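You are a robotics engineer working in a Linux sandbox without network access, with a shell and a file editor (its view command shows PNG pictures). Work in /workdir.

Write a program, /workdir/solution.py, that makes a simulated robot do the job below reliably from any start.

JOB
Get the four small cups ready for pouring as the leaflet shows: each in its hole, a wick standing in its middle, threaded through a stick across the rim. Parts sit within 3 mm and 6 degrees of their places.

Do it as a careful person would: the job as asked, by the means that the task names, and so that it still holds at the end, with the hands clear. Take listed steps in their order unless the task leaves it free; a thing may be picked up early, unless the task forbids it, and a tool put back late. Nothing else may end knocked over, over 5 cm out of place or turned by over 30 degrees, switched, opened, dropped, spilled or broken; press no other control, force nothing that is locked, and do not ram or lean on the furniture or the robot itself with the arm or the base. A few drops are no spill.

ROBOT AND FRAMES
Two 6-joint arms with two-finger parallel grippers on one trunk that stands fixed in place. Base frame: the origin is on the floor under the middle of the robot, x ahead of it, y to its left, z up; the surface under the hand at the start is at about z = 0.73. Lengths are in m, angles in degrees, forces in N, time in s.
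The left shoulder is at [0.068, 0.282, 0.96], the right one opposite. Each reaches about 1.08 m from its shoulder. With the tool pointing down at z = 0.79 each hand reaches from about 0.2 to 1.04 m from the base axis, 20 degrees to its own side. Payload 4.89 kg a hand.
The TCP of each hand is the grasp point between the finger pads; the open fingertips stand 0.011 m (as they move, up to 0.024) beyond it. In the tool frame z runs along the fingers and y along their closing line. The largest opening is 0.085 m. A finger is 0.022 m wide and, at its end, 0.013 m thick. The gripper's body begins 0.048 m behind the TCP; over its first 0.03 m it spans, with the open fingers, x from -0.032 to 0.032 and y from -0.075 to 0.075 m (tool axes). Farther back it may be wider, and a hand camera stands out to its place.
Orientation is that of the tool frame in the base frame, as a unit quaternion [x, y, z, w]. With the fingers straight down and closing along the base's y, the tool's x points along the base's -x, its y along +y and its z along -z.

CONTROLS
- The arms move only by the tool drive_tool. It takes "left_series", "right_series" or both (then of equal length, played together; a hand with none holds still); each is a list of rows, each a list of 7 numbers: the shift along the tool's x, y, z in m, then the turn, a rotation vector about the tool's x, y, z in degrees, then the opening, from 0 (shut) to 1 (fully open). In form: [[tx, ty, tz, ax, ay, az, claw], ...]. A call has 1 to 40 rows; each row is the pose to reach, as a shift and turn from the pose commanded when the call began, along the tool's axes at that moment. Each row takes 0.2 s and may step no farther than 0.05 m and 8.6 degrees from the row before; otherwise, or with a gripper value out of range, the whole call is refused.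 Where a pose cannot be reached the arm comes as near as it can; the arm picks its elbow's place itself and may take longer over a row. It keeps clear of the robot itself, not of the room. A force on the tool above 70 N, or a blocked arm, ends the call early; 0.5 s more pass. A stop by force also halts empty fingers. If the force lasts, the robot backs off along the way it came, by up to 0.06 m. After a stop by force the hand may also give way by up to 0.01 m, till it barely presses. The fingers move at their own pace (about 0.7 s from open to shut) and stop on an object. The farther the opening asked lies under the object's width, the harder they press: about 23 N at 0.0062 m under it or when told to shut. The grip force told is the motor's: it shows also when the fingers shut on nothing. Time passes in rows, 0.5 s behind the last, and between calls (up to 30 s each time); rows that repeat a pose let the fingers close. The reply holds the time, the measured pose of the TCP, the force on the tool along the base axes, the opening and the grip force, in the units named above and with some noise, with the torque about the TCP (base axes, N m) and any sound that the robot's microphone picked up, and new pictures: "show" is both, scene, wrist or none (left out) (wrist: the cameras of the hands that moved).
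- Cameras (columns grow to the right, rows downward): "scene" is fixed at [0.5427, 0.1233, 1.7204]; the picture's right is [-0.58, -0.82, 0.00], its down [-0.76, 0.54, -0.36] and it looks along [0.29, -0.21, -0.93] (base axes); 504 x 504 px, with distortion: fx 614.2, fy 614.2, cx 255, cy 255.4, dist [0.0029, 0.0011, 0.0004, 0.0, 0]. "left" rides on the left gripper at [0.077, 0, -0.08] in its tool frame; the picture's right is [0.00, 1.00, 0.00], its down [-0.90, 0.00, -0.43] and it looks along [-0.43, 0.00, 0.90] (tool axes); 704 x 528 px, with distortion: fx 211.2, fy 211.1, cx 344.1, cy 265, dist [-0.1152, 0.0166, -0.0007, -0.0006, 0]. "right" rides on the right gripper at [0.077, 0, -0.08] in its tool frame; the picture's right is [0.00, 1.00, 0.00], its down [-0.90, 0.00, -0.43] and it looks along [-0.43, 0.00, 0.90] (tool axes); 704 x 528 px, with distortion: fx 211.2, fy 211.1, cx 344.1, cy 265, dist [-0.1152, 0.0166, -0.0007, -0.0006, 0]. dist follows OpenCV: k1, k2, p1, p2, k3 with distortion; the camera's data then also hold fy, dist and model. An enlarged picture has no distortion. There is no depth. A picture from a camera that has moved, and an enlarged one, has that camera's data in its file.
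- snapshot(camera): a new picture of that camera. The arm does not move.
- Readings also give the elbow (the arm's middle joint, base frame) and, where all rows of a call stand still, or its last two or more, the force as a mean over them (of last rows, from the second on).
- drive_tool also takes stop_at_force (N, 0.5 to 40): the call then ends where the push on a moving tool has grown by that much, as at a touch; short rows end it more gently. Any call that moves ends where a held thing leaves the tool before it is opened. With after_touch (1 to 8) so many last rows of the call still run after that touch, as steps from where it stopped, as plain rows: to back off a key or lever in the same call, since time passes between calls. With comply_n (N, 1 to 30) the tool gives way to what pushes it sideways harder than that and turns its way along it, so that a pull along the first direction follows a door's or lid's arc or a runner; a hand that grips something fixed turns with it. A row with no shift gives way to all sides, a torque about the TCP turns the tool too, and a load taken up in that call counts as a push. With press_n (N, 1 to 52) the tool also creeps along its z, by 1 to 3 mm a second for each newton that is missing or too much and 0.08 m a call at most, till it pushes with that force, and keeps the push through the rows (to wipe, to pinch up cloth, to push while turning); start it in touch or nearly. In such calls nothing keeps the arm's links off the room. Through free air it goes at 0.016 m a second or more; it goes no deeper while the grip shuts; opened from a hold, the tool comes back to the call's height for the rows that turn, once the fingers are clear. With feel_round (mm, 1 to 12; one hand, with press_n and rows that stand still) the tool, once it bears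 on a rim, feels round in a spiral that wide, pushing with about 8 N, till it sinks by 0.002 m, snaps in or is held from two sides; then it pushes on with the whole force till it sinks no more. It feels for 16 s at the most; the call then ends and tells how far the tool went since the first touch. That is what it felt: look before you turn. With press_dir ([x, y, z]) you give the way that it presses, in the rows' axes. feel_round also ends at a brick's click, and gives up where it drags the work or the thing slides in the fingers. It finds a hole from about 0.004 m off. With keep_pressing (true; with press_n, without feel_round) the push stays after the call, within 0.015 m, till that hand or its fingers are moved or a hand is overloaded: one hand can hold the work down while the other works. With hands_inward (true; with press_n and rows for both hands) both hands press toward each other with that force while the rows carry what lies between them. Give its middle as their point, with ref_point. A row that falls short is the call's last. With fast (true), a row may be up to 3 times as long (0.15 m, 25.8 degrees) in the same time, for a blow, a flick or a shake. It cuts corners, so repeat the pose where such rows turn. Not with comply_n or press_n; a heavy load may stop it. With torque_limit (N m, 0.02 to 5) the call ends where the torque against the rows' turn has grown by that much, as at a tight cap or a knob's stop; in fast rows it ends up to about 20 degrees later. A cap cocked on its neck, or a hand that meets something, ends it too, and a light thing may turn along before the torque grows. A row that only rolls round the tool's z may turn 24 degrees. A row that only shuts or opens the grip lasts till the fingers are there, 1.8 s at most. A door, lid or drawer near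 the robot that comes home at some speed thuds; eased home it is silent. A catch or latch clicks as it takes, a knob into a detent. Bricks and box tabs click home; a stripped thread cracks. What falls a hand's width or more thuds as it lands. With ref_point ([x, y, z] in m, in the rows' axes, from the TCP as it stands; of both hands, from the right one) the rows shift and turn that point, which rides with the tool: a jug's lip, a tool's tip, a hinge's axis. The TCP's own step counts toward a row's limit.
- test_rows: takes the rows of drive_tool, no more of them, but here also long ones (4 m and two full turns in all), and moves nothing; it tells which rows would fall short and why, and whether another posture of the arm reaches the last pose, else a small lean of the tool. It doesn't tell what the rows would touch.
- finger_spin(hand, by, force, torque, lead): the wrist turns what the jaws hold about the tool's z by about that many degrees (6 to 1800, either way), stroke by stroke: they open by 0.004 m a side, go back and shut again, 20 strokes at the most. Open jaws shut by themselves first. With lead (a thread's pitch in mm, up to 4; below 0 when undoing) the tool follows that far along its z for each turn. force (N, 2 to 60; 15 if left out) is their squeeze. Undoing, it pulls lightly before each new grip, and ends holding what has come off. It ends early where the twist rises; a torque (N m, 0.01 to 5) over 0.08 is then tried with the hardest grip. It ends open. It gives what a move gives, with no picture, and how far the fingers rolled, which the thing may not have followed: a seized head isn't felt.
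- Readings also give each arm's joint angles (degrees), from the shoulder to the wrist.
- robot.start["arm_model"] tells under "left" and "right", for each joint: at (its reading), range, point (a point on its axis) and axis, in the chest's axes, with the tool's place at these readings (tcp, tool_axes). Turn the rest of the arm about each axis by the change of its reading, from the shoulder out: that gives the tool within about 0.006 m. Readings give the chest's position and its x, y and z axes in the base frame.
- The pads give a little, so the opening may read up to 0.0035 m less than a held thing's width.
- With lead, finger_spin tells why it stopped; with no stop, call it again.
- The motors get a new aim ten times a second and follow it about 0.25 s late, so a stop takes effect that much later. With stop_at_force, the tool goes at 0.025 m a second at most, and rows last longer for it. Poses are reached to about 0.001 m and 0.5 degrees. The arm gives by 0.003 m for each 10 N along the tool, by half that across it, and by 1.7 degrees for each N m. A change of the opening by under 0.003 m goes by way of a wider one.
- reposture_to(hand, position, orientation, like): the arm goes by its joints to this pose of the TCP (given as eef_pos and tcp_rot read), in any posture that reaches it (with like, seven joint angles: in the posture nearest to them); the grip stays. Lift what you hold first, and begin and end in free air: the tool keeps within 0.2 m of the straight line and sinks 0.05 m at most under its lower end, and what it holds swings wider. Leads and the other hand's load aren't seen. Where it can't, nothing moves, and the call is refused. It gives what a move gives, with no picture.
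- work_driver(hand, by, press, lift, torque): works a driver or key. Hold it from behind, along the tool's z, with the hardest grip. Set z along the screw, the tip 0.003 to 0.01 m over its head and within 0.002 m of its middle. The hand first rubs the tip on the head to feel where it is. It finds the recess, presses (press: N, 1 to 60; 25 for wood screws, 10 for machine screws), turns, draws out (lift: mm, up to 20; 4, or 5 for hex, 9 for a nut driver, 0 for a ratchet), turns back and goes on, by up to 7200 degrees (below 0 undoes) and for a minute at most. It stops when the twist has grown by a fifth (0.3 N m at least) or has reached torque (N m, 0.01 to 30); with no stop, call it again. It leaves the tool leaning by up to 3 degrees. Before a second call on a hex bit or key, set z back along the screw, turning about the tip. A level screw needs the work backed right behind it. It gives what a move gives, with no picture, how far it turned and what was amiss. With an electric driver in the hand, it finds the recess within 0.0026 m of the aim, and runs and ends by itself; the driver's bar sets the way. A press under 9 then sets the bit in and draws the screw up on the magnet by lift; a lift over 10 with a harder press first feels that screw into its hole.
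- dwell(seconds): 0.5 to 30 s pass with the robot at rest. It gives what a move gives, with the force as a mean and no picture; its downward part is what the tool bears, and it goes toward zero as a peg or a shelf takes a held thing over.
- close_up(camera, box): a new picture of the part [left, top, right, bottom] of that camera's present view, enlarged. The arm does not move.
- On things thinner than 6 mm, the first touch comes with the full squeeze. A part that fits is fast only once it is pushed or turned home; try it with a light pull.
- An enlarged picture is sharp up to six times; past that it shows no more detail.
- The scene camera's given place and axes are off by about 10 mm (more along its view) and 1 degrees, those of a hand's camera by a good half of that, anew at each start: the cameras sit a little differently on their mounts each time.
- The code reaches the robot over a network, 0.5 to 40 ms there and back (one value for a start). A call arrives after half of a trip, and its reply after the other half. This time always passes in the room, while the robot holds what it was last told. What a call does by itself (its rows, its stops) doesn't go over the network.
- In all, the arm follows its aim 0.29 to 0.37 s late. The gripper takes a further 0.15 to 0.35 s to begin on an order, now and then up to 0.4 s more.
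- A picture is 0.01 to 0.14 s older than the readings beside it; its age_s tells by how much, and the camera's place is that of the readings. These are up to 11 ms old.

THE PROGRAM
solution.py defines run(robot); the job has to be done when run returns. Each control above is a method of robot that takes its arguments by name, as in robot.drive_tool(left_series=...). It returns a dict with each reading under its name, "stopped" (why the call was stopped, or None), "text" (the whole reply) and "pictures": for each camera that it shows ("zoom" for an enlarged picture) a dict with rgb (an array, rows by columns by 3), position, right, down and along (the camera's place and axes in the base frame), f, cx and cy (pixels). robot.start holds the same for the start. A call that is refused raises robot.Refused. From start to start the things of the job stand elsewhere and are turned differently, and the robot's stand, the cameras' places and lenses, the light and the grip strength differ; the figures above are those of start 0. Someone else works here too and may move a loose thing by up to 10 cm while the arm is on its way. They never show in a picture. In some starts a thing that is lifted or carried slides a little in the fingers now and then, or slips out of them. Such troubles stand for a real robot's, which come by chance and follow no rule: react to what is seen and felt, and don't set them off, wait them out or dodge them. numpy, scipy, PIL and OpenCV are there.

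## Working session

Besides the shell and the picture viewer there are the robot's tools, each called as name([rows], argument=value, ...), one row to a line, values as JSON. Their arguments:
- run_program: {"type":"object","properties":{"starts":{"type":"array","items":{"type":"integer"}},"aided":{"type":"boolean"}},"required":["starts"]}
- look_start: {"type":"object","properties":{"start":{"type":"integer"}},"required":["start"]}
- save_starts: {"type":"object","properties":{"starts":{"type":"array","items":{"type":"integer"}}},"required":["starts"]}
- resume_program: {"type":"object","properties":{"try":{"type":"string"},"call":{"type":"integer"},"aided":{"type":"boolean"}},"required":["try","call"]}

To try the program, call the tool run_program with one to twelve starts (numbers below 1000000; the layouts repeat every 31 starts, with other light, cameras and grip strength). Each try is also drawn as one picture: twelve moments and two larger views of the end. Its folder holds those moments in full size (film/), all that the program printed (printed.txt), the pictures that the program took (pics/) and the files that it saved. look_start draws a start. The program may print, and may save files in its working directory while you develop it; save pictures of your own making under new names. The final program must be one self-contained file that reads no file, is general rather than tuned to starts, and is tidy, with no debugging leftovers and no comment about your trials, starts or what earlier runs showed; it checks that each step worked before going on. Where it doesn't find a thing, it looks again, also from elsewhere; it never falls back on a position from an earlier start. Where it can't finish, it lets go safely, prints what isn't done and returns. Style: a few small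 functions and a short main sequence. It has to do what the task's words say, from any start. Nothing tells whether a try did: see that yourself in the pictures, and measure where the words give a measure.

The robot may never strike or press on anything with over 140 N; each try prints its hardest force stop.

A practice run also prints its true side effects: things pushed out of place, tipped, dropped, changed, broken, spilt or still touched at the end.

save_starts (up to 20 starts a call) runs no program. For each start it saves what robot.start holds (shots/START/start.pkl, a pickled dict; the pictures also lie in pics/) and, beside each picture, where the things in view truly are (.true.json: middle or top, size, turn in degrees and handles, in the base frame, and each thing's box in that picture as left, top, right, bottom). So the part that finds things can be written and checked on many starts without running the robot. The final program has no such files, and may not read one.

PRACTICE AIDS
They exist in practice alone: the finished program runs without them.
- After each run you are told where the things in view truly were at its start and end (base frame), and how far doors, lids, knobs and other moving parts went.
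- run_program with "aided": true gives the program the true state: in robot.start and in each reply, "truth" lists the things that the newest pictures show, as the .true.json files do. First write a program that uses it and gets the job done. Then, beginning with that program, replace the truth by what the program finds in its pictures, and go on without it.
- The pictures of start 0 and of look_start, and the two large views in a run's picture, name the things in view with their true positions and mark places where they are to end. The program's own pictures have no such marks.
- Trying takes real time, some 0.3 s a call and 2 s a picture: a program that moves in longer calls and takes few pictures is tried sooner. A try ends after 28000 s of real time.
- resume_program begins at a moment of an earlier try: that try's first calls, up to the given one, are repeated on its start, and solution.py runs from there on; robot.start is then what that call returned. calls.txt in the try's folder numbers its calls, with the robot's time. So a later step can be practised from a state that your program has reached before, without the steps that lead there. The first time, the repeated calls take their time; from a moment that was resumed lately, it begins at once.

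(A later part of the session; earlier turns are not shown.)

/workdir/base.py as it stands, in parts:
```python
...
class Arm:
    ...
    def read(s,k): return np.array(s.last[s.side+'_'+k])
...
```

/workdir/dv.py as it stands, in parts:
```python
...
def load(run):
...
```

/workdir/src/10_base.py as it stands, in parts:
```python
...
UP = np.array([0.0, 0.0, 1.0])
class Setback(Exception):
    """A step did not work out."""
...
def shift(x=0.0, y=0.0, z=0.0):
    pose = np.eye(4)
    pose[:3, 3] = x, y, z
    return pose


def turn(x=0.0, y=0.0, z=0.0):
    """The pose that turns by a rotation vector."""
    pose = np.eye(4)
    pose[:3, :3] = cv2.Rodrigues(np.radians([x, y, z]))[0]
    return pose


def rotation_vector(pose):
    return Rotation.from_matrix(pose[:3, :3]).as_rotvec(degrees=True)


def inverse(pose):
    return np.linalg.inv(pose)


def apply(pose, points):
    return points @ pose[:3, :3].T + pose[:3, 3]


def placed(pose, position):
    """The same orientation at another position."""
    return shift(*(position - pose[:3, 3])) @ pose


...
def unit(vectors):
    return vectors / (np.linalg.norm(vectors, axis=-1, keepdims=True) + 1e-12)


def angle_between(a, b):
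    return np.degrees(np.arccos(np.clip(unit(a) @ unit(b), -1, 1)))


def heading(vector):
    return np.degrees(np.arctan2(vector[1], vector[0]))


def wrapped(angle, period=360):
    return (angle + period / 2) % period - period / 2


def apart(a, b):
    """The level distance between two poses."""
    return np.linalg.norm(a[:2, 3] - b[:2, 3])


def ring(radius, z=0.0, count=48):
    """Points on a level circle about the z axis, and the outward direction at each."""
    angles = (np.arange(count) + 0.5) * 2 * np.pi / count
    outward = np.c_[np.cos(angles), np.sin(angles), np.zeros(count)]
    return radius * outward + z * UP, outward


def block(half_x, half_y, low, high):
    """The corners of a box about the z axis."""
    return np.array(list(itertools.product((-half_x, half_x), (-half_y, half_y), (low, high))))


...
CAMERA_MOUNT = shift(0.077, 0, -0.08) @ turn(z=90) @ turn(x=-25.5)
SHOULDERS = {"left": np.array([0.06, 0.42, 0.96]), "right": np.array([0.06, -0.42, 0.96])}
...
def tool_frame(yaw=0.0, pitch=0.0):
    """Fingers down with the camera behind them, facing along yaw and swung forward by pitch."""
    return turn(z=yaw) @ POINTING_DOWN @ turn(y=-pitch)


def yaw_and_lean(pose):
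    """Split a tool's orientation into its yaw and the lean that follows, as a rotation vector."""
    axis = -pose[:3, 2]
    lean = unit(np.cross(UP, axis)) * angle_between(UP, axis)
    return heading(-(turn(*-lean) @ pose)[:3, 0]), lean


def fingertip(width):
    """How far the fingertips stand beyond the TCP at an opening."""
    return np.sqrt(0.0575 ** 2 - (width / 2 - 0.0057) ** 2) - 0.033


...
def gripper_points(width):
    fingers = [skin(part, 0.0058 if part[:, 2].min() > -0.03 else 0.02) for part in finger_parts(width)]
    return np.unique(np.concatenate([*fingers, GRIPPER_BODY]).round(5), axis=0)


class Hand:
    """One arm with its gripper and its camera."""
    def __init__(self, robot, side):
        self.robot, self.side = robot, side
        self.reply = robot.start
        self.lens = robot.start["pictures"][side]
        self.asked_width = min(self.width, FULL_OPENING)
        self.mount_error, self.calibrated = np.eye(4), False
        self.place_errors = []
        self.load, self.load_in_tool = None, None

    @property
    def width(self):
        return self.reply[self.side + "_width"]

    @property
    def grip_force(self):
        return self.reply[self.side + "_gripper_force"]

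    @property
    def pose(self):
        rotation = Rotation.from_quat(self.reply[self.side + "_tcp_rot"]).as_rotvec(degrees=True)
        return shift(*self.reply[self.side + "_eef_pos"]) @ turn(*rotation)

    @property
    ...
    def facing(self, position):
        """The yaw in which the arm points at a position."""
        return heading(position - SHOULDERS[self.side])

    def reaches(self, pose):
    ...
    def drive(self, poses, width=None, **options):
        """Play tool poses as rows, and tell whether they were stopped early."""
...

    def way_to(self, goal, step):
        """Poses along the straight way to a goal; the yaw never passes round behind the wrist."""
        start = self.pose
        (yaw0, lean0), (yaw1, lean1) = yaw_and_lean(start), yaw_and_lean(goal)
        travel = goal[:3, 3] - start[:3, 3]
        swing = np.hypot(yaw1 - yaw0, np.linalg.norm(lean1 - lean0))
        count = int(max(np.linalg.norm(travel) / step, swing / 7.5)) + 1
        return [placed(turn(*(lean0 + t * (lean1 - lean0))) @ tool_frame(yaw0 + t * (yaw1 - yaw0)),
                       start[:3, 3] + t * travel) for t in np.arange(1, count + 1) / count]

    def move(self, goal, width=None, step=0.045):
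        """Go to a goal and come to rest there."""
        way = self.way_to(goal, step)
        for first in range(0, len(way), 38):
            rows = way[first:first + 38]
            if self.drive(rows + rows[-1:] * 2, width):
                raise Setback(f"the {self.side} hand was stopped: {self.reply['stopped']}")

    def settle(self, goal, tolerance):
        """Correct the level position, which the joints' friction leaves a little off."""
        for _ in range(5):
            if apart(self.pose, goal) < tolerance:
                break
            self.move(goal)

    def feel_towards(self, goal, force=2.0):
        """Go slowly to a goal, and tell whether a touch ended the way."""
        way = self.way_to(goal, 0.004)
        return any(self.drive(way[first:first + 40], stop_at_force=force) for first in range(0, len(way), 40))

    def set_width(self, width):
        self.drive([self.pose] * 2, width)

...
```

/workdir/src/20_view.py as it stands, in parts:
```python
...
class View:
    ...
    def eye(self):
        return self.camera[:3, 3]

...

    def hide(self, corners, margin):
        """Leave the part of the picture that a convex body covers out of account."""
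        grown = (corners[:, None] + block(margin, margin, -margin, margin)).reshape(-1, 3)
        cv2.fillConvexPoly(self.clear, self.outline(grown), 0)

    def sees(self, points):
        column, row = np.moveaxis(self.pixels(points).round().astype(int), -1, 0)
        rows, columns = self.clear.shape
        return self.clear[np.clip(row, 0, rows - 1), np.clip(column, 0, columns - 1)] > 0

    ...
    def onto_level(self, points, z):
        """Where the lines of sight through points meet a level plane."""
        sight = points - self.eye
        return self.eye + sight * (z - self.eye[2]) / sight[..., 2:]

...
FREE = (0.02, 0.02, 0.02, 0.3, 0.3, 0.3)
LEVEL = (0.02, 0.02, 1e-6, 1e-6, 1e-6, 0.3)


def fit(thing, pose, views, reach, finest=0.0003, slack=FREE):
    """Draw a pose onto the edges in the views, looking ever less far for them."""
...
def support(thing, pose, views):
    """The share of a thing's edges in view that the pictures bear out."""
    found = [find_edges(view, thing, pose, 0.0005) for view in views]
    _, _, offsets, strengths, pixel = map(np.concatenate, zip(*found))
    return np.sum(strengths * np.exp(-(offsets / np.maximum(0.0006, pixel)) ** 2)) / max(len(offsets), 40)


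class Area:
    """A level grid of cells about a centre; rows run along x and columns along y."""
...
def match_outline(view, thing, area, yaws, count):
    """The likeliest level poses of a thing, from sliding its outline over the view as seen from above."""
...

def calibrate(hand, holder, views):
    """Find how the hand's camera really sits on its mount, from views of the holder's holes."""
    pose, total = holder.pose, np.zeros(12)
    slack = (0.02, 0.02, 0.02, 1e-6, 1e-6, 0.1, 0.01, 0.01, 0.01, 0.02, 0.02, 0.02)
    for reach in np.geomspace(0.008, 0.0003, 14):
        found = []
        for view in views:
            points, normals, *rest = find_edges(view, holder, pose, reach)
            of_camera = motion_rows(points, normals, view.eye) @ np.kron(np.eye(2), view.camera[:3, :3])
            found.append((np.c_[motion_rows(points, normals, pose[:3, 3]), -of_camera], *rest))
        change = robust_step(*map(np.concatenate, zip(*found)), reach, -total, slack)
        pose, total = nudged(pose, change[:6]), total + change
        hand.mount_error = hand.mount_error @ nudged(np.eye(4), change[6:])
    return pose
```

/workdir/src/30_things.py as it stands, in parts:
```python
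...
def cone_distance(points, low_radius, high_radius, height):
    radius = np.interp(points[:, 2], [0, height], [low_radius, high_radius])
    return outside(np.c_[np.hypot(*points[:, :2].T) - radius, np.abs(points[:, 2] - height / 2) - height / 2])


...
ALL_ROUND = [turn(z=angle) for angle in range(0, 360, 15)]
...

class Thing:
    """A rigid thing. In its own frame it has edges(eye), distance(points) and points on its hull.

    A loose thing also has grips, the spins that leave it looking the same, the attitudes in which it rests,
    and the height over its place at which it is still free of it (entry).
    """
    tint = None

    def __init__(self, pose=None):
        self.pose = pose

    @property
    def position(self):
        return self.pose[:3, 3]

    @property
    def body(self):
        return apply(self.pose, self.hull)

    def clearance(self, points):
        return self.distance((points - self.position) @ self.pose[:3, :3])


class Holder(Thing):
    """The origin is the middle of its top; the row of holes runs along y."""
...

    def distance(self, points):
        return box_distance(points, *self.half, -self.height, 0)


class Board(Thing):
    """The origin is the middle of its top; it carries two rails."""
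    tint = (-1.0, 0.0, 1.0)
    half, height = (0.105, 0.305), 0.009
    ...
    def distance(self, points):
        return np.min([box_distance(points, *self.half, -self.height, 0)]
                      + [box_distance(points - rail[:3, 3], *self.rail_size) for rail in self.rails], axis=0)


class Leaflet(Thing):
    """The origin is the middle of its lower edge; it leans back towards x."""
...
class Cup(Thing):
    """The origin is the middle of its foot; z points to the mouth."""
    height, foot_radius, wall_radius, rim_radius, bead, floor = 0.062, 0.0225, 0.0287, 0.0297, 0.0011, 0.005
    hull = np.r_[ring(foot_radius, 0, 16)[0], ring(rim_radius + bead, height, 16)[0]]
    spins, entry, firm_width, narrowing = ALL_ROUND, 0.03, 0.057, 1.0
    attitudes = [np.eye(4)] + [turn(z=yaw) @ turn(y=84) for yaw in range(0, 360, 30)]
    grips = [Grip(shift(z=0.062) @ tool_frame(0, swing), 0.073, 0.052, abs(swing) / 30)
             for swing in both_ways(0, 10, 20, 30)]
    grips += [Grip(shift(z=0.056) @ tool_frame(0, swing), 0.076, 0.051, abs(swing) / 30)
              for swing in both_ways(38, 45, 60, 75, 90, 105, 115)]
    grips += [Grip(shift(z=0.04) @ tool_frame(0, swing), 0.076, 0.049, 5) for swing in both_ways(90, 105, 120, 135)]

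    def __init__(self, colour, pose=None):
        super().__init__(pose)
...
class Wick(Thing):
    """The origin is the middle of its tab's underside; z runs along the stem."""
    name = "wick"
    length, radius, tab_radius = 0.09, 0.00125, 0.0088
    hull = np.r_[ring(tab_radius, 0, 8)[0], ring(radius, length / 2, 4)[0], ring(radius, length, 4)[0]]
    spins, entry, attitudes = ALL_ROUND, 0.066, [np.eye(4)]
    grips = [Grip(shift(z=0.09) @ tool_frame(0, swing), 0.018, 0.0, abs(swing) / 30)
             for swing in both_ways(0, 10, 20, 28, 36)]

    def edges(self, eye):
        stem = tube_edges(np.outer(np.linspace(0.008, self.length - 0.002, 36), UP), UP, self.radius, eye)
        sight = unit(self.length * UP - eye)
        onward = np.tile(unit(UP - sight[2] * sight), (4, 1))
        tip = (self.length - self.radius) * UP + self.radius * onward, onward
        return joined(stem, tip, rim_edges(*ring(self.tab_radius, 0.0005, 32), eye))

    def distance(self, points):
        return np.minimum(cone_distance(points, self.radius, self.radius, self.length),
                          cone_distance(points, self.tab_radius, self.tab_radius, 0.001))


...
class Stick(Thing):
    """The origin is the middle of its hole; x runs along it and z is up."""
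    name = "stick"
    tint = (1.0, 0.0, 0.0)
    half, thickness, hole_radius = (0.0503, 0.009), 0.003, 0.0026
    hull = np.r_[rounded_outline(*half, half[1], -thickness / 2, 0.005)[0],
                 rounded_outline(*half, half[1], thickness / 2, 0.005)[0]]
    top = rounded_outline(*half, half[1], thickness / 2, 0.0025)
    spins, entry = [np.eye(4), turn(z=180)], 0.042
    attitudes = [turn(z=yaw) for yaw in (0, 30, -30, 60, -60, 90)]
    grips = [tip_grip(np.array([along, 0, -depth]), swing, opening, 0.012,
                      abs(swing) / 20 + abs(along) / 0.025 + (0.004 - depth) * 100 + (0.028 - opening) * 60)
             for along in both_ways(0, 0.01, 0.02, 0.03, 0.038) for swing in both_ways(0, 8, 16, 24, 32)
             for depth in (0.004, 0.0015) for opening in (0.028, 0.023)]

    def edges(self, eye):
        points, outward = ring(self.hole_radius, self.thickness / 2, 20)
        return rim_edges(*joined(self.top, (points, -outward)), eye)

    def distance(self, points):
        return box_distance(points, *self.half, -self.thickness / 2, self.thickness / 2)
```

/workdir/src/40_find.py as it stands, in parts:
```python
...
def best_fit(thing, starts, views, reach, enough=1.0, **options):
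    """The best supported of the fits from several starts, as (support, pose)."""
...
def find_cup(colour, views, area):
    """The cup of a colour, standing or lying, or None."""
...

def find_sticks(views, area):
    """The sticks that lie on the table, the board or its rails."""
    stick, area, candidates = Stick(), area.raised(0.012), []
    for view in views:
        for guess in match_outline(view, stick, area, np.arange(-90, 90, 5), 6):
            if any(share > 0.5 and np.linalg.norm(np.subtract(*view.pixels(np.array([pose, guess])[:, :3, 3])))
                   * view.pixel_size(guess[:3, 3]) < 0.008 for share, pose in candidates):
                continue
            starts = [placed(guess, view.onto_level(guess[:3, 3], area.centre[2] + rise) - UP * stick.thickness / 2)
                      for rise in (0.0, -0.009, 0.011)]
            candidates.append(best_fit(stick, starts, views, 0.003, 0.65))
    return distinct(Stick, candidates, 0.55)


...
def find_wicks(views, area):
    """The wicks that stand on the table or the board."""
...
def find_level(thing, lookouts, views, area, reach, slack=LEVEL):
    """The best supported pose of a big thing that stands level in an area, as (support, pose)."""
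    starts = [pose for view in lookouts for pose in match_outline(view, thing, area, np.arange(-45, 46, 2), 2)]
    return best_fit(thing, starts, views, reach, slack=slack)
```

```bash
cd /workdir && python3 - <<'E'
s=open('src/10_base.py').read()
a=s.index('    def way_to');b=s.index('    def settle')
s=s[:a]+'''    def move(self, *goals, width=None):
        """Go through the goals in turn and come to rest at the last."""
        way = [pose for start, goal in zip((self.pose, *goals), goals) for pose in straight_way(start, goal, 0.045)]
        for first in range(0, len(way), 38):
            rows = way[first:first + 38]
            if self.drive(rows + rows[-1:] * 2, width):
                raise Setback(f"the {self.side} hand was stopped: {self.reply['stopped']}")

'''+s[b:]
a=s.index('    def feel_towards');b=s.index('    def set_width')
s=s[:a]+'''    def feel_towards(self, goal, step=0.004):
        """Go slowly to a goal, and tell whether a touch ended the way."""
        way = straight_way(self.pose, goal, step)
        parts = [way[first:first + 38] for first in range(0, len(way), 38)]
        return any(self.drive(rows + rows[-1:] * 2, stop_at_force=2.0) for rows in parts)

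'''+s[b:]
s=s.replace("self.drive([self.pose] * 2, width)","self.drive([self.pose] * 3, width)")
s=s.replace('''def fingertip(width):''','''def straight_way(start, goal, step):
    """Tool poses along a straight line; the yaw never passes round behind the wrist."""
    (yaw0, lean0), (yaw1, lean1) = yaw_and_lean(start), yaw_and_lean(goal)
    travel, swing = goal[:3, 3] - start[:3, 3], np.hypot(yaw1 - yaw0, np.linalg.norm(lean1 - lean0))
    count = int(max(np.linalg.norm(travel) / step, swing / 7.5)) + 1
    return [placed(turn(*(lean0 + t * (lean1 - lean0))) @ tool_frame(yaw0 + t * (yaw1 - yaw0)),
                   start[:3, 3] + t * travel) for t in np.arange(1, count + 1) / count]


def way_out(tool):
    """The most upward direction in which open fingers slide off what lies between them."""
    return unit(UP - tool[2, 1] * tool[:3, 1])


def fingertip(width):''')
s=s.replace('''    @property
    def grip_force(self):
        return self.reply[self.side + "_gripper_force"]
''','''    @property
    def pinches(self):
        """Whether something keeps the fingers from closing."""
        return (self.width > self.asked_width + 0.0012
                or self.asked_width > 0 and self.reply[self.side + "_gripper_force"] > 0.6)
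''')
s=s.replace("self.load, self.load_in_tool = None, None","self.load, self.load_in_tool, self.grip = None, None, None")
open('src/10_base.py','w').write(s)

s=open('src/20_view.py').read()
a=s.index('    def hide(');b=s.index('    def sees')
s=s[:a]+'''    def hide(self, corners, margin, window=None):
        """Leave the part of the picture that a convex body covers out of account, but for a window in it."""
        grown = (corners[:, None] + block(margin, margin, -margin, margin)).reshape(-1, 3)
        keep = cv2.fillConvexPoly(np.ones_like(self.clear), self.outline(grown), 0)
        if window is not None:
            cv2.fillConvexPoly(keep, self.outline(window), 1)
        self.clear = self.clear & keep

'''+s[b:]
open('src/20_view.py','w').write(s)

s=open('src/30_things.py').read()
s=s.replace('''    A loose thing also has grips, the spins that leave it looking the same, the attitudes in which it rests,
    and the height over its place at which it is still free of it (entry).
''','''    A loose thing also has grips, the spins that leave it looking the same, the attitudes in which it rests,
    the jolts by which it may have shifted, and the heights over its place (stops) at which it is looked at,
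    at which it is aimed for the last time, and down to which it is lowered.
''')
s=s.replace('''class Thing:''','''def pivot(height, angle):
    """A turn about the closing line of fingers that hold a thing at a height."""
    return shift(z=height) @ turn(y=angle) @ shift(z=-height)


class Thing:''')
s=s.replace('''    spins, entry, firm_width, narrowing = ALL_ROUND, 0.03, 0.057, 1.0
''','''    spins, stops, firm_width, narrowing = ALL_ROUND, (0.03, 0.007, -0.002), 0.057, 1.0
    jolts = [pivot(0.062, angle) @ shift(z=slide) for angle in both_ways(0, 10, 22, 40) for slide in both_ways(0, 0.008)]
''')
s=s.replace('''    spins, entry, attitudes = ALL_ROUND, 0.066, [np.eye(4)]
''','''    spins, stops, attitudes = ALL_ROUND, (0.066, 0.008, -0.007), [np.eye(4)]
    jolts = [pivot(0.075, angle) for angle in both_ways(0, 3, 6, 10, 14, 19, 25)]
''')
s=s.replace('''    spins, entry = [np.eye(4), turn(z=180)], 0.042
''','''    spins, stops = [np.eye(4), turn(z=180)], (0.044, 0.038, 0.0)
    jolts = [shift(x=slide) @ turn(y=angle)
             for angle in both_ways(0, 14) for slide in both_ways(0, 0.006, 0.012, 0.018, 0.025)]
''')
s=s.replace('''    def distance(self, points):
        return cone_distance(points, self.foot_radius, self.rim_radius + self.bead, self.height)
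''','''    def distance(self, points):
        return cone_distance(points, self.foot_radius, self.rim_radius + self.bead / 2, self.height)

    @property
    def mouth(self):
        return apply(self.pose, ring(self.rim_radius - self.bead, self.height)[0])
''')
open('src/30_things.py','w').write(s)
E
cat > src/50_bench.py <<'E'


# ---------------------------------------------------------------- the bench

CUP_ORDER = ("orange", "green", "blue", "yellow")
SURFACE_AT_START = 0.73
FREE_AIR = 0.127


class Bench:
    """What is known of the table and the things on it. A station holds the things placed at one hole."""

    def __init__(self, robot):
        self.hands = [Hand(robot, side) for side in ("left", "right")]
        self.holder, self.board, self.leaflet = Holder(), Board(), Leaflet()
        self.loose, self.stations = [], [{} for _ in CUP_ORDER]
        self.at_work = None

    @property
    def table(self):
        return SURFACE_AT_START if self.holder.pose is None else self.holder.position[2] - Holder.height - Board.height

    @property
    def things(self):
        return self.loose + [thing for station in self.stations for thing in station.values()]

    def place_for(self, kind, index):
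        """Where a kind of thing belongs at a station, given what stands there already."""
        seat, station = self.holder.pose @ Holder.holes[index] @ shift(z=-Holder.hole_depth), self.stations[index]
        if kind is Cup:
            return seat
        if kind is Wick:
            return placed(seat, np.r_[station[Cup].position[:2], seat[2, 3] + Cup.floor])
        tip = apply(station[Wick].pose, Wick.length * UP)
        return placed(seat, np.r_[tip[:2], seat[2, 3] + Cup.height + Stick.thickness / 2])

    def over_ground(self, points):
        return min(points[:, 2].min() - self.table, self.board.clearance(points).min())

    def room(self, tool, width, spared):
        """How much room the gripper has at a pose and on its way out of it. Fingertips may graze the ground."""
        points = apply(tool, gripper_points(width))
        ground = min(self.over_ground(points + 0.004 * UP), 0.004 + 4 * self.over_ground(points))
        swept = (points + np.outer([0, 0.012, 0.03, 0.06], way_out(tool))[:, None]).reshape(-1, 3)
        swept = swept[swept[:, 2] < self.table + FREE_AIR]
        near = [thing for thing in self.things if thing not in spared and apart(thing.pose, tool) < 0.2]
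        return min(ground, self.leaflet.clearance(points).min() - 0.004,
                   *(thing.clearance(swept).min(initial=1.0) for thing in [self.holder, *near]))

    def raised(self, tool, outline, direction=None):
        """A tool pose drawn back until an outline that rides on it hangs in the free air above all things."""
        direction = way_out(tool) if direction is None else direction
        lack = self.table + FREE_AIR - (outline @ tool[2, :3] + tool[2, 3]).min()
        return shift(*direction * max(lack, 0) / direction[2]) @ tool

    def leaflet_gap(self, hand, tool):
        return 1.0 if self.leaflet.pose is None else self.leaflet.clearance(apply(tool, hand.outline)).min()

    def travel(self, hand, goal, width=None):
        """Take a hand through the free air to a pose, once the other hand is out of the way."""
        if self.at_work not in (None, hand):
            self.park(self.at_work)
        self.at_work, start = hand, self.raised(hand.pose, hand.outline)
        way = [self.raised(pose, hand.outline, UP) for pose in straight_way(start, goal, 0.038)]
        way = [shift(x=-1.3 * max(0.015 - self.leaflet_gap(hand, pose), 0)) @ pose for pose in way[:-1]]
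        hand.move(start, *way, goal, width=width)

    def park(self, hand):
        self.at_work = None
        self.travel(hand, shift(0.5, 0, 0.06) @ placed(tool_frame(), SHOULDERS[hand.side]))
        self.at_work = None

    def go_and_look(self, hand, target, distance, points, yaw=0.0, pitch=0.0):
        """A view of points from a pose that shows a target clear of the fingers, swung forward as need be."""
        for swing in np.arange(pitch, 50, 4):
            tool = tool_frame(yaw, swing)
            sight = (tool @ turn(y=-12))[:3, 2]
            tool = placed(tool, target - distance * sight - (tool @ CAMERA_MOUNT)[:3, 3])
            tool = self.raised(tool, hand.outline, -sight)
            if hand.reaches(tool) and self.leaflet_gap(hand, tool) > 0.015:
                self.travel(hand, tool)
                return hand.photograph(points)
        raise Setback(f"the {hand.side} hand finds no place to look from")

    def screened(self, view, thing):
        """The view without what other things hide of a thing."""
        view = copy.copy(view)
        if view.hand.load not in (None, thing):
            view.hide(apply(view.tool @ view.hand.load_in_tool, view.hand.load.hull), 0.002)
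        middle = thing.body.mean(axis=0)
        for other in self.things:
            if isinstance(other, Cup) and other is not thing and middle[2] < other.body[:, 2].max():
                if other.clearance(middle[None])[0] < 0:
                    view.hide(other.body, 0.0005, other.mouth)
                elif np.linalg.norm(other.body.mean(axis=0) - view.eye) < np.linalg.norm(middle - view.eye):
                    view.hide(other.body, 0.001)
        return view


# ---------------------------------------------------------------- looking round

def find_holder(bench):
    """Look for the holder from where the hands are, and then from elsewhere."""
    area = Area((0.75, 0, SURFACE_AT_START + Board.height + Holder.height), (0.3, 0.5), 0.002)
    for attempt, hand in enumerate(bench.hands * 3):
        if attempt >= 2:
            side = np.sign(SHOULDERS[hand.side][1])
            bench.travel(hand, shift(0.62, side * (0.3 - 0.05 * attempt), 1.05) @ tool_frame())
        view = hand.photograph(area.centre + block(0.2, 0.35, 0, 0))
        starts = match_outline(view, bench.holder, area, np.arange(-90, 90, 3), 3)
        share, pose = best_fit(bench.holder, starts, [view], 0.006, slack=(0.02, 0.02, 0.02, 0.03, 0.03, 0.3))
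        if share > 0.3:
            bench.holder.pose = shift(*view.onto_level(pose[:3, 3], area.centre[2])) @ turn(z=heading(pose[:3, 0]))
            return
    raise Setback("the holder was not found")


def sweep(bench, hand, reach=0.0):
    """Views of the hand's half of the table, from above and slanting ones."""
    side, views = np.sign(SHOULDERS[hand.side][1]), {}
    middle = np.r_[bench.holder.position[:2], bench.table]
    for name, ahead, pitch, order in (("above", 0.06 - reach, 0, 1), ("slanting", 0.16, 26, -1)):
        targets = [middle + [ahead, side * (aside + reach), 0] for aside in (0.05, 0.2, 0.35)[::order]]
        views[name] = [bench.go_and_look(hand, target, 0.31, target + block(0.19, 0.2, 0, 0), 0, pitch)
                       for target in targets]
    return views


def get_bearings(bench):
    """Find the holder, calibrate both cameras on it and take stock of the table."""
    find_holder(bench)
    holder, sweeps = bench.holder, []
    bench.park(bench.hands[1])
    for hand in bench.hands:
        side = np.sign(SHOULDERS[hand.side][1])
        target = holder.position + [0, side * 0.04, 0]
        views = [bench.go_and_look(hand, target, 0.22, target + block(0.06, 0.15, 0, 0), yaw, pitch)
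                 for yaw, pitch in ((-60 * side, 10), (0, 30), (45 * side, -10))]
        holder.pose = calibrate(hand, holder, views)
        hand.calibrated = True
        sweeps.append(sweep(bench, hand))
        holder.pose = calibrate(hand, holder, views + sweeps[-1]["above"], 0.001)
        if support(holder, holder.pose, views) < 0.3:
            raise Setback(f"the {hand.side} camera could not be calibrated")
    take_stock(bench, sweeps)


def take_stock(bench, sweeps):
    """Find the board, the leaflet and all loose things in the sweeps of both hands."""
    above, slanting = ([view for views in sweeps for view in views[name]] for name in ("above", "slanting"))
    views = above + slanting
    area = Area(np.r_[bench.holder.position[:2] + [0.08, 0], bench.table], (0.27, 0.58), 0.001)
    for thing, lookouts, rise in ((bench.board, above[::3], Board.height), (bench.leaflet, slanting[2::3], 0.003)):
        share, pose = find_level(thing, lookouts, views, area.raised(rise), 0.004)
        if share > 0.25:
            thing.pose = pose
        elif thing.pose is None:
            raise Setback(f"the {type(thing).__name__.lower()} was not found")
    settled = [thing for station in bench.stations for thing in station.values()]
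    found = [find_cup(colour, views, area) for colour, station in zip(CUP_ORDER, bench.stations) if Cup not in station]
    found = [cup for cup in found if cup] + find_wicks(views, area) + find_sticks(above, views, area)
    bench.loose = [thing for thing in found
                   if not any(type(other) is type(thing) and apart(other.pose, thing.pose) < 0.01 for other in settled)]
    for thing in bench.loose:
        let_rest(bench, thing)


def survey(bench, reach=0.0):
    take_stock(bench, [sweep(bench, hand, reach) for hand in bench.hands])


def let_rest(bench, thing):
    """Take out of a measured pose the small tilt and gap that a thing at rest on the ground cannot have."""
    if angle_between(thing.pose[:3, 2], UP) < 3:
        thing.pose = shift(*thing.position) @ turn(z=heading(thing.pose[:3, 0]))
    gap = bench.over_ground(thing.body)
    if abs(gap) < 0.003:
        thing.pose = shift(z=-gap) @ thing.pose


def look_closely(bench, hand, thing, yaw=None, pitch=8.0):
    """Two near views of a thing, from its left and from its right."""
    yaw = hand.facing(thing.position) if yaw is None else yaw
    middle, across = thing.body.mean(axis=0), 0.04 * turn(z=yaw)[:3, 1]
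    frame = (thing.body[:, None] + block(0.02, 0.02, 0, 0)).reshape(-1, 3)
    nearer = 1 if (hand.pose[:3, 3] - middle) @ across > 0 else -1
    return [bench.go_and_look(hand, middle + side * across, 0.19, frame, yaw, pitch) for side in (nearer, -nearer)]


def relocate(bench, thing, views, slack=FREE):
    """Measure a thing that is about where it was believed to be, and tell whether it is there."""
    views = [bench.screened(view, thing) for view in views]
    share, pose = best_fit(thing, [thing.pose @ jolt for jolt in thing.jolts], views, 0.003, thing.plain, slack=slack)
    if share > thing.doubtful:
        thing.pose = pose
    return share > thing.doubtful
E
cat > src/60_plan.py <<'E'


# ---------------------------------------------------------------- planning

Plan = namedtuple("Plan", "cost hand thing grip start goal station")


def stance(bench, hand, thing, pose, grip):
    """The best spin of a thing at a pose for a hand to hold it with a grip, as (cost, spun pose)."""
    options = []
    for spin in thing.spins:
        tool = pose @ spin @ grip.tool
        if tool[2, 2] < -0.5 and abs(tool[2, 1]) < 0.4 and hand.reaches(tool):
            options.append((abs(yaw_and_lean(tool)[0] - hand.facing(tool[:3, 3])) / 150, pose @ spin, tool))
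    best = np.inf, None
    outline = np.r_[gripper_points(grip.opening), apply(inverse(grip.tool), thing.hull)]
    underlay = [other for other in bench.things if isinstance(thing, Stick) and isinstance(other, Cup)
                and apart(other.pose, pose) < 0.02 and pose[2, 3] > other.body[:, 2].max()]
    for twist, spun, tool in sorted(options, key=lambda option: option[0]):
        if twist + 0.7 < best[0] and hand.reaches(bench.raised(tool, outline)):
            room = bench.room(tool, grip.opening, [thing, *underlay])
            if room > 0.0008 and twist + 0.003 / room < best[0]:
                best = twist + 0.003 / room, spun
    return best


def direct_plan(bench, thing, goal, station=None, limit=np.inf):
    """The cheapest way to carry a thing to a goal in one grip, or None."""
    best = None
    for grip in sorted(thing.grips, key=lambda grip: grip.cost):
        for hand in bench.hands:
            if grip.cost + 1.5 < limit:
                start_cost, start = stance(bench, hand, thing, thing.pose, grip)
                goal_cost, end = stance(bench, hand, thing, goal, grip) if start is not None else (np.inf, None)
                if grip.cost + start_cost + goal_cost < limit:
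                    limit = grip.cost + start_cost + goal_cost
                    best = Plan(limit, hand, thing, grip, start, end, station)
    return best


def resting_places(bench, thing):
    """Free poses on the board, or on the table before it, in which a thing rests; the nearest come first."""
    poses = []
    for (x, level), y in itertools.product(((0.055, 0), (-0.17, -Board.height)), np.arange(-0.15, 0.26, 0.08)):
        for attitude in thing.attitudes:
            hull = apply(attitude, thing.hull)
            offset = [x, y, level] - np.r_[hull.mean(axis=0)[:2], hull[:, 2].min()]
            pose = bench.board.pose @ shift(*offset) @ attitude
            others = [bench.holder, *(other for other in bench.things if other is not thing)]
            if all(other.clearance(apply(pose, thing.hull)).min() > 0.012 for other in others):
                poses.append(pose)
    return sorted(poses, key=lambda pose: apart(pose, thing.pose))


def holds_at(bench, thing, pose):
    """The best few ways to hold a thing at a pose, as (cost, hand, grip, spun pose)."""
    found = []
    for grip in sorted(thing.grips, key=lambda grip: grip.cost):
        for hand in bench.hands:
            if sum(option[1] is hand for option in found) < 8:
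                cost, spun = stance(bench, hand, thing, pose, grip)
                found += [(grip.cost + cost, hand, grip, spun)] if spun is not None else []
    return sorted(found, key=lambda option: option[0])


def relay_plan(bench, thing, goal):
    """The cheapest way to put a thing down where a new grip can take it to the goal, or None."""
    firsts, seconds, best = holds_at(bench, thing, thing.pose), holds_at(bench, thing, goal), None
    for rest in resting_places(bench, thing) if firsts and seconds else []:
        onward = next((cost + more for cost, hand, grip, _ in seconds
                       for more in [stance(bench, hand, thing, rest, grip)[0]] if more < np.inf), np.inf)
        for cost, hand, grip, start in firsts:
            if cost + onward + 0.7 < (best.cost if best else np.inf):
                more, end = stance(bench, hand, thing, rest, grip)
                total = cost + more + onward + apart(rest, thing.pose) + apart(rest, goal)
                if total < (best.cost if best else np.inf):
                    best = Plan(total, hand, thing, grip, start, end, None)
    return best


def candidates(bench, kind):
    """The loose things of a kind, each with the station that it is meant for."""
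    empty = [index for index, station in enumerate(bench.stations) if kind not in station]
    things = [thing for thing in bench.loose if isinstance(thing, kind)]
    if kind is Cup or not things:
        return [(thing, CUP_ORDER.index(thing.colour)) for thing in things]
    farthest = max(empty, key=lambda index: sum(apart(bench.place_for(kind, index), thing.pose) for thing in things))
    return [(thing, farthest) for thing in things]


def next_plan(bench, pairs):
    """The best next move for any of the things, each paired with its station, or None."""
    best = None
    for thing, index in pairs:
        best = direct_plan(bench, thing, bench.place_for(type(thing), index), index, best.cost if best else 9) or best
    for thing, index in pairs:
        best = best or relay_plan(bench, thing, bench.place_for(type(thing), index))
    return best
E
cat > src/70_do.py <<'E'


# ---------------------------------------------------------------- handling

def pick(bench, plan):
    hand, thing, grip = plan.hand, plan.thing, plan.grip
    tool = plan.start @ grip.tool
    out = way_out(tool)
    bench.travel(hand, bench.raised(tool, gripper_points(grip.opening)), grip.opening)
    near = shift(*0.026 * out) @ tool
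    if hand.feel_towards(near):
        raise Setback(f"the way to the {thing.name} is blocked")
    hand.settle(near, 0.0008)
    on_ground = bench.over_ground(apply(tool, hand.outline)) < 0.0015
    if hand.feel_towards(shift(*0.004 * out) @ tool) or (
            hand.feel_towards(shift(*-0.003 * on_ground * out) @ tool, 0.001) and hand.pose[2, 3] > tool[2, 3] + 0.003):
        raise Setback(f"the fingers met something beside the {thing.name}")
    hand.set_width(grip.squeeze)
    if not hand.pinches:
        hand.set_width(grip.opening)
        raise Setback(f"the fingers missed the {thing.name}")
    in_tool = inverse(hand.pose) @ plan.start
    hand.load, hand.load_in_tool, hand.grip = thing, shift(y=-in_tool[1, 3]) @ in_tool, grip
    bench.loose.remove(thing)
    hand.move(shift(*0.015 * out) @ hand.pose, bench.raised(hand.pose, hand.outline))


def check_load(bench, hand, points):
    """Measure how the held thing sits in the fingers, in a view that also takes in the points."""
    thing = hand.load
    thing.pose = hand.pose @ hand.load_in_tool
    if isinstance(thing, Cup):
        thing.narrowing = min(hand.width / thing.firm_width, 1.0)
    frame = (thing.body[:, None] + block(0.008, 0.008, 0, 0)).reshape(-1, 3)
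    view = hand.photograph(np.r_[frame, points])
    if not (hand.pinches and relocate(bench, thing, [view], thing.held_slack)):
        raise Setback(f"the {thing.name} is not in the fingers as it was")
    hand.load_in_tool = inverse(view.tool) @ thing.pose
    return view


def aim(bench, hand, goal, index):
    """Measure the held thing and its place in one view; gives the goal and the tool's pose for it."""
    station = bench.stations[index] if index is not None else {}
    kind, cup = type(hand.load), station.get(Cup)
    view = check_load(bench, hand, cup.body if kind is Wick and cup else np.zeros((0, 3)))
    if kind is Wick and cup and not relocate(bench, cup, [view], UPRIGHT):
        raise Setback(f"the {cup.name} is no longer in its hole")
    if index is not None:
        goal = placed(goal, bench.place_for(kind, index)[:3, 3])
    tool = goal @ inverse(hand.load_in_tool)
    if kind is Stick:
        overhang = apply(goal, Stick.hull)[:, 2].min() - apply(tool, hand.outline)[:, 2].min()
        tool = shift(z=overhang + 0.0005) @ tool
    return tool


def put(bench, hand, goal, index=None):
    """Set the held thing down at a goal, which may be its place at a station."""
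    thing = hand.load
    entry, last_stop, deepest = (shift(z=height) for height in thing.stops)
    tool = goal @ inverse(hand.load_in_tool)
    if isinstance(thing, Stick) and index is not None:
        wick, (yaw, lean) = bench.stations[index][Wick], yaw_and_lean(tool)
        if not relocate(bench, wick, look_closely(bench, hand, wick, yaw, max(-lean[1], 0)), STANDING):
            raise Setback("a wick no longer stands in its cup")
        tool = placed(goal, bench.place_for(Stick, index)[:3, 3]) @ inverse(hand.load_in_tool)
    bench.travel(hand, bench.raised(tool, hand.outline, UP))
    tool = aim(bench, hand, goal, index)
    for _ in range(4):
        if hand.feel_towards(entry @ tool):
            raise Setback(f"the way down for the {thing.name} is blocked")
        tool = aim(bench, hand, goal, index)
        if np.abs(rotation_vector(inverse(hand.pose) @ tool)).max() > 2 or apart(hand.pose, tool) > 0.003:
            continue
        if not hand.feel_towards(last_stop @ tool):
            hand.settle(last_stop @ tool, 0.0005)
            hand.feel_towards(deepest @ tool, 0.0015)
        if hand.pose[2, 3] < tool[2, 3] + 0.012:
            return release(bench, hand)
        hand.move(placed(hand.pose, np.r_[hand.pose[:2, 3], (entry @ tool)[2, 3]]))
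    raise Setback(f"the {thing.name} does not go into its place")


def release(bench, hand):
    thing, hand.load = hand.load, None
    thing.pose, thing.narrowing = hand.pose @ hand.load_in_tool, 1.0
    bench.loose.append(thing)
    hand.set_width(hand.grip.opening)
    hand.move(shift(*0.015 * way_out(hand.pose)) @ hand.pose, bench.raised(hand.pose, hand.outline))


def let_go(bench):
    """Bring the hands into free air, after setting down in a free place what they hold."""
    for hand in bench.hands:
        hand.move(bench.raised(hand.pose, hand.outline))
        if hand.load is not None and hand.pinches:
            grip = hand.grip._replace(tool=inverse(hand.load_in_tool))
            hand.load.pose = hand.pose @ hand.load_in_tool
            for rest in resting_places(bench, hand.load):
                spun = stance(bench, hand, hand.load, rest, grip)[1]
                if spun is not None:
                    bench.travel(hand, bench.raised(spun @ grip.tool, hand.outline, UP))
                    hand.feel_towards(shift(z=-0.005) @ spun @ grip.tool)
                    release(bench, hand)
                    break
        if hand.load is not None:
            hand.load = None
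            hand.set_width(hand.grip.opening)


# ---------------------------------------------------------------- the job

def sits_right(bench, thing, index):
    """Whether a measured thing is in its place at a station, with some margin."""
    seat, goal = bench.place_for(Cup, index), bench.place_for(type(thing), index)
    middle = apply(thing.pose, thing.hull.mean(axis=0))
    twist = wrapped(heading(thing.pose[:3, 0]) - heading(goal[:3, 0]), 180) if isinstance(thing, Stick) else 0
    return (np.linalg.norm((middle - seat[:3, 3])[:2]) < 0.0025 and abs(thing.position[2] - goal[2, 3]) < 0.003
            and angle_between(thing.pose[:3, 2], UP) < 4 and abs(twist) < 4.5)


def advance(bench, kind):
    """Bring one loose thing of a kind to its place, or a step nearer to it."""
    pairs = candidates(bench, kind)
    plan = next_plan(bench, pairs)
    if plan is None:
        raise Setback(f"no {kind.__name__.lower()} is found that can be taken")
    thing = plan.thing
    if not relocate(bench, thing, look_closely(bench, plan.hand, thing), thing.slack):
        raise Setback(f"the {thing.name} is no longer where it was")
    let_rest(bench, thing)
    plan = next_plan(bench, [pair for pair in pairs if pair[0] is thing])
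    if plan is None:
        return
    pick(bench, plan)
    put(bench, plan.hand, plan.goal, plan.station)
    if not relocate(bench, thing, look_closely(bench, plan.hand, thing, pitch=0), thing.slack):
        raise Setback(f"the {thing.name} did not stay where it was put")
    if plan.station is not None and sits_right(bench, thing, plan.station):
        bench.loose.remove(thing)
        bench.stations[plan.station][kind] = thing


def complete_step(bench, kind):
    """Place the things of a kind at all stations."""
    for _ in range(16):
        if all(kind in station for station in bench.stations):
            return
        try:
            advance(bench, kind)
        except Setback as setback:
            print(f"Looking again: {setback}.")
            let_go(bench)
            survey(bench)
    raise Setback(f"not every {kind.__name__.lower()} could be placed")


def run(robot):
    bench = Bench(robot)
    try:
        get_bearings(bench)
        for kind in (Cup, Wick, Stick):
            complete_step(bench, kind)
    except Setback as setback:
        print(f"Giving up: {setback}.")
        let_go(bench)
    for hand in bench.hands:
        bench.park(hand)
    for colour, station in zip(CUP_ORDER, bench.stations):
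        for kind in (Cup, Wick, Stick):
            if kind not in station:
                print(f"Not done: the {kind.__name__.lower()} at the {colour} cup's hole.")
E
python3 - <<'E'
s=open('/workdir/src/20_view.py').read()
s=s.replace("def calibrate(hand, holder, views):","def calibrate(hand, holder, views, doubt=0.008):").replace("np.geomspace(0.008, 0.0003, 14)","np.geomspace(doubt, 0.0003, 14)")
s=s.replace("LEVEL = (0.02, 0.02, 1e-6, 1e-6, 1e-6, 0.3)\n","LEVEL = (0.02, 0.02, 1e-6, 1e-6, 1e-6, 0.3)\nSTANDING = (0.01, 0.01, 0.002, 0.1, 0.1, 0.01)\nUPRIGHT = (0.01, 0.01, 1e-4, 0.002, 0.002, 0.01)\n")
open('/workdir/src/20_view.py','w').write(s)
s=open('/workdir/src/30_things.py').read()
s=s.replace('''    tint = None
''','''    tint, slack, held_slack = None, FREE, (0.01, 0.01, 0.01, 0.1, 0.1, 0.1)
    doubtful, plain = 0.4, 0.62
''')
s=s.replace('''    name = "wick"
''','''    name, slack, held_slack = "wick", STANDING, (0.001, 0.001, 0.001, 0.03, 0.03, 0.01)
''')
s=s.replace('''    name = "stick"
    tint = (1.0, 0.0, 0.0)
''','''    name, tint, plain = "stick", (1.0, 0.0, 0.0), 0.8
''')
open('/workdir/src/30_things.py','w').write(s)
s=open('/workdir/src/40_find.py').read()
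s=s.replace("def find_sticks(views, area):","def find_sticks(lookouts, views, area):").replace("""area.raised(0.012), []
    for view in views:""","""area.raised(0.012), []
    for view in lookouts:""")
open('/workdir/src/40_find.py','w').write(s)
E
cat > dev.py <<'E'


# ================================================================ development wrapper
import pickle, time, traceback
np.set_printoptions(precision=1, suppress=True, linewidth=200)
_run = run
DEV = dict(log=[], truth=[], bench=None, t0=time.time(), calls=0)
def pp(T): return '(%.1f %.1f %.1f y%.1f t%.1f)' % (*T[:3, 3] * 1000, heading(T[:3, 0]), angle_between(T[:3, 2], UP))
def true_of(thing):
    key = {Cup: 'paper cup', Wick: 'wick', Stick: 'stick', Holder: 'holder', Board: 'board', Leaflet: 'leaflet'}[type(thing)]
    c = apply(thing.pose, {Cup: 0.031, Wick: 0.045, Holder: -0.014}.get(type(thing), 0) * UP)
    T = [t for t in DEV['truth'] if key in t['name']]
    if not T: return ''
    t = min(T, key=lambda t: np.linalg.norm(c - t['centre']))
    return 'err %s true y%s t%s' % ((c - t['centre']) * 1000, t['yaw'], t['tilt'])
class Spy:
    def __init__(s, robot): s.robot = robot
    def __getattr__(s, k): return getattr(s.robot, k)
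    def close_up(s, **k):
        s.last = s.robot.close_up(**k)
        DEV['now'] = s.last.get('truth', [])
        DEV['truth'] = DEV['now'] + ([t for t in DEV['truth'] if not any(u['name'] == t['name'] and np.linalg.norm(np.subtract(u['centre'], t['centre'])) < 0.002 for u in DEV['now'])] if DEV.get('keep') else [])
        return s.last
    def drive_tool(s, **k):
        r = s.robot.drive_tool(**k); DEV['calls'] += 1; DEV['clock'] = r['clock']
        DEV['n'] = DEV.get('n', 0) + 1
        if r['stopped']:
            side = 'left' if 'left_series' in k else 'right'
            print('      stop:', str(r['stopped'])[:90], np.array(r[side + '_eef_pos']) * 1000, r[side + '_wrist_force'])
        extra = [l for l in r['text'].splitlines() if 'sound' in l.lower() or 'short' in l.lower() or 'reach' in l.lower()]
        if extra: print('      text:', ' | '.join(extra)[:200])
        return r
_photo = Hand.photograph
def photograph(s, points):
    v = _photo(s, points); DEV['calls'] += 1
    p = dict(s.robot.last['pictures']['zoom']); p['jpg'] = cv2.imencode('.png', p.pop('rgb'))[1]
    v.index = len(DEV['log'])
    DEV['log'].append(dict(side=s.side, pic=p, tool=v.tool, width=s.width, truth=DEV['now'], mount=s.mount_error, call=DEV['calls'], name=''))
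    return v
Hand.photograph = photograph
def traced(name, before=None, after=None):
    f = globals()[name]
    def g(*a, **k):
        if before: before(*a, **k)
        t = time.process_time(); r = f(*a, **k); DEV['dt'] = time.process_time() - t
        if after: after(r, *a, **k)
        return r
    globals()[name] = g
def _bf(r, thing, *a, **k): DEV['share'] = r[0]
traced('best_fit', after=_bf)
def _rel(r, bench, thing, views, *a):
    held = any(h.load is thing for h in bench.hands)
    h = views[0].hand
    extra = ''
    if held:
        d = inverse(views[0].tool) @ thing.pose
        extra = ' in-hand change %s %s w%.1f' % ((d - h.load_in_tool)[:3, 3] * 1000, rotation_vector(d @ inverse(h.load_in_tool)), h.width * 1000)
    print('    see', 'held' if held else '', thing.name, [v.index for v in views], r, '%.2f' % DEV['share'], pp(thing.pose), true_of(thing) + extra)
    for v in views: DEV['log'][v.index].setdefault('fits', []).append((type(thing).__name__, thing.pose, getattr(thing, 'narrowing', 1)))
traced('relocate', after=_rel)
traced('find_level', after=lambda r, thing, *a, **k: print('  level', type(thing).__name__, '%.2f' % r[0], pp(r[1])))
traced('find_holder', after=lambda r, b: print('  holder %.2f' % DEV['share'], pp(b.holder.pose)))
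traced('calibrate', after=lambda r, h, H, V, *a: print('  cal', h.side, pp(r), '%.2f' % support(H, r, V), h.mount_error[:3, 3] * 1000, rotation_vector(h.mount_error)))
def _stock(r, b, sweeps):
    print('  stock %.0fs' % DEV['dt'], 'views', sweeps[0]['above'][0].index, true_of(b.leaflet))
    for t in b.loose: print('    ', t.name, pp(t.pose), true_of(t))
    DEV['keep'] = False
traced('take_stock', after=_stock)
traced('sweep', before=lambda *a, **k: DEV.update(keep=True))
def _plan(p, b, pairs):
    if p is None: print('  plan none %.0fs' % DEV['dt']); return
    g = p.grip; y, l = yaw_and_lean(p.start @ g.tool); y2, l2 = yaw_and_lean(p.goal @ g.tool)
    print('  plan %.0fs c%.1f' % (DEV['dt'], p.cost), p.hand.side, p.thing.name, pp(p.start), '->', p.station if p.station is not None else pp(p.goal), 'grip', g.tool[:3, 3] * 1000, 'open %.0f' % (g.opening * 1000), 'yaw/lean %.0f %.0f -> %.0f %.0f' % (y, np.linalg.norm(l), y2, np.linalg.norm(l2)), 'call', DEV['calls'])
traced('next_plan', after=_plan)
traced('pick', after=lambda r, b, p: print('    picked w%.1f f%.1f' % (p.hand.width * 1000, p.hand.reply[p.hand.side + '_gripper_force']), 'vs plan', (inverse(p.hand.load_in_tool) - p.grip.tool)[:3, 3] * 1000))
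def _aim(r, *a): DEV['aim'] = r
traced('aim', after=_aim)
traced('release', before=lambda b, h: print('    release at', (h.pose - DEV.get('aim', h.pose))[:3, 3] * 1000, 'f', h.reply[h.side + '_wrist_force']))
traced('sits_right', after=lambda r, b, t, i: print('  => %s %d %s' % (t.name, i, r), (t.pose - b.place_for(Cup, i))[:2, 3] * 1000))
def run(robot):
    try:
        _run(Spy(robot))
    except Exception:
        traceback.print_exc(); print(traceback.format_exc())
    pickle.dump(DEV['log'], open('log.pkl', 'wb'))
    print('real %.0f cpu %.0f clock %.0f calls %d pictures %d' % (time.time() - DEV['t0'], time.process_time(), DEV['clock'], DEV['calls'], len(DEV['log'])))
E
cat > build.sh <<'E'
#!/bin/bash
cd /workdir
if [ "$1" = final ]; then cat src/*.py > solution.py; else cat src/*.py dev.py $1 > solution.py; fi
python3 -c "import solution" && wc -l solution.py
E
chmod +x build.sh; cat > stop1.py <<'E'
def complete_step(bench, kind):
    pairs = candidates(bench, kind) if kind is Cup else []
    if pairs: next_plan(bench, pairs)
E
./build.sh stop1.py
```

```text
1367 solution.py
```

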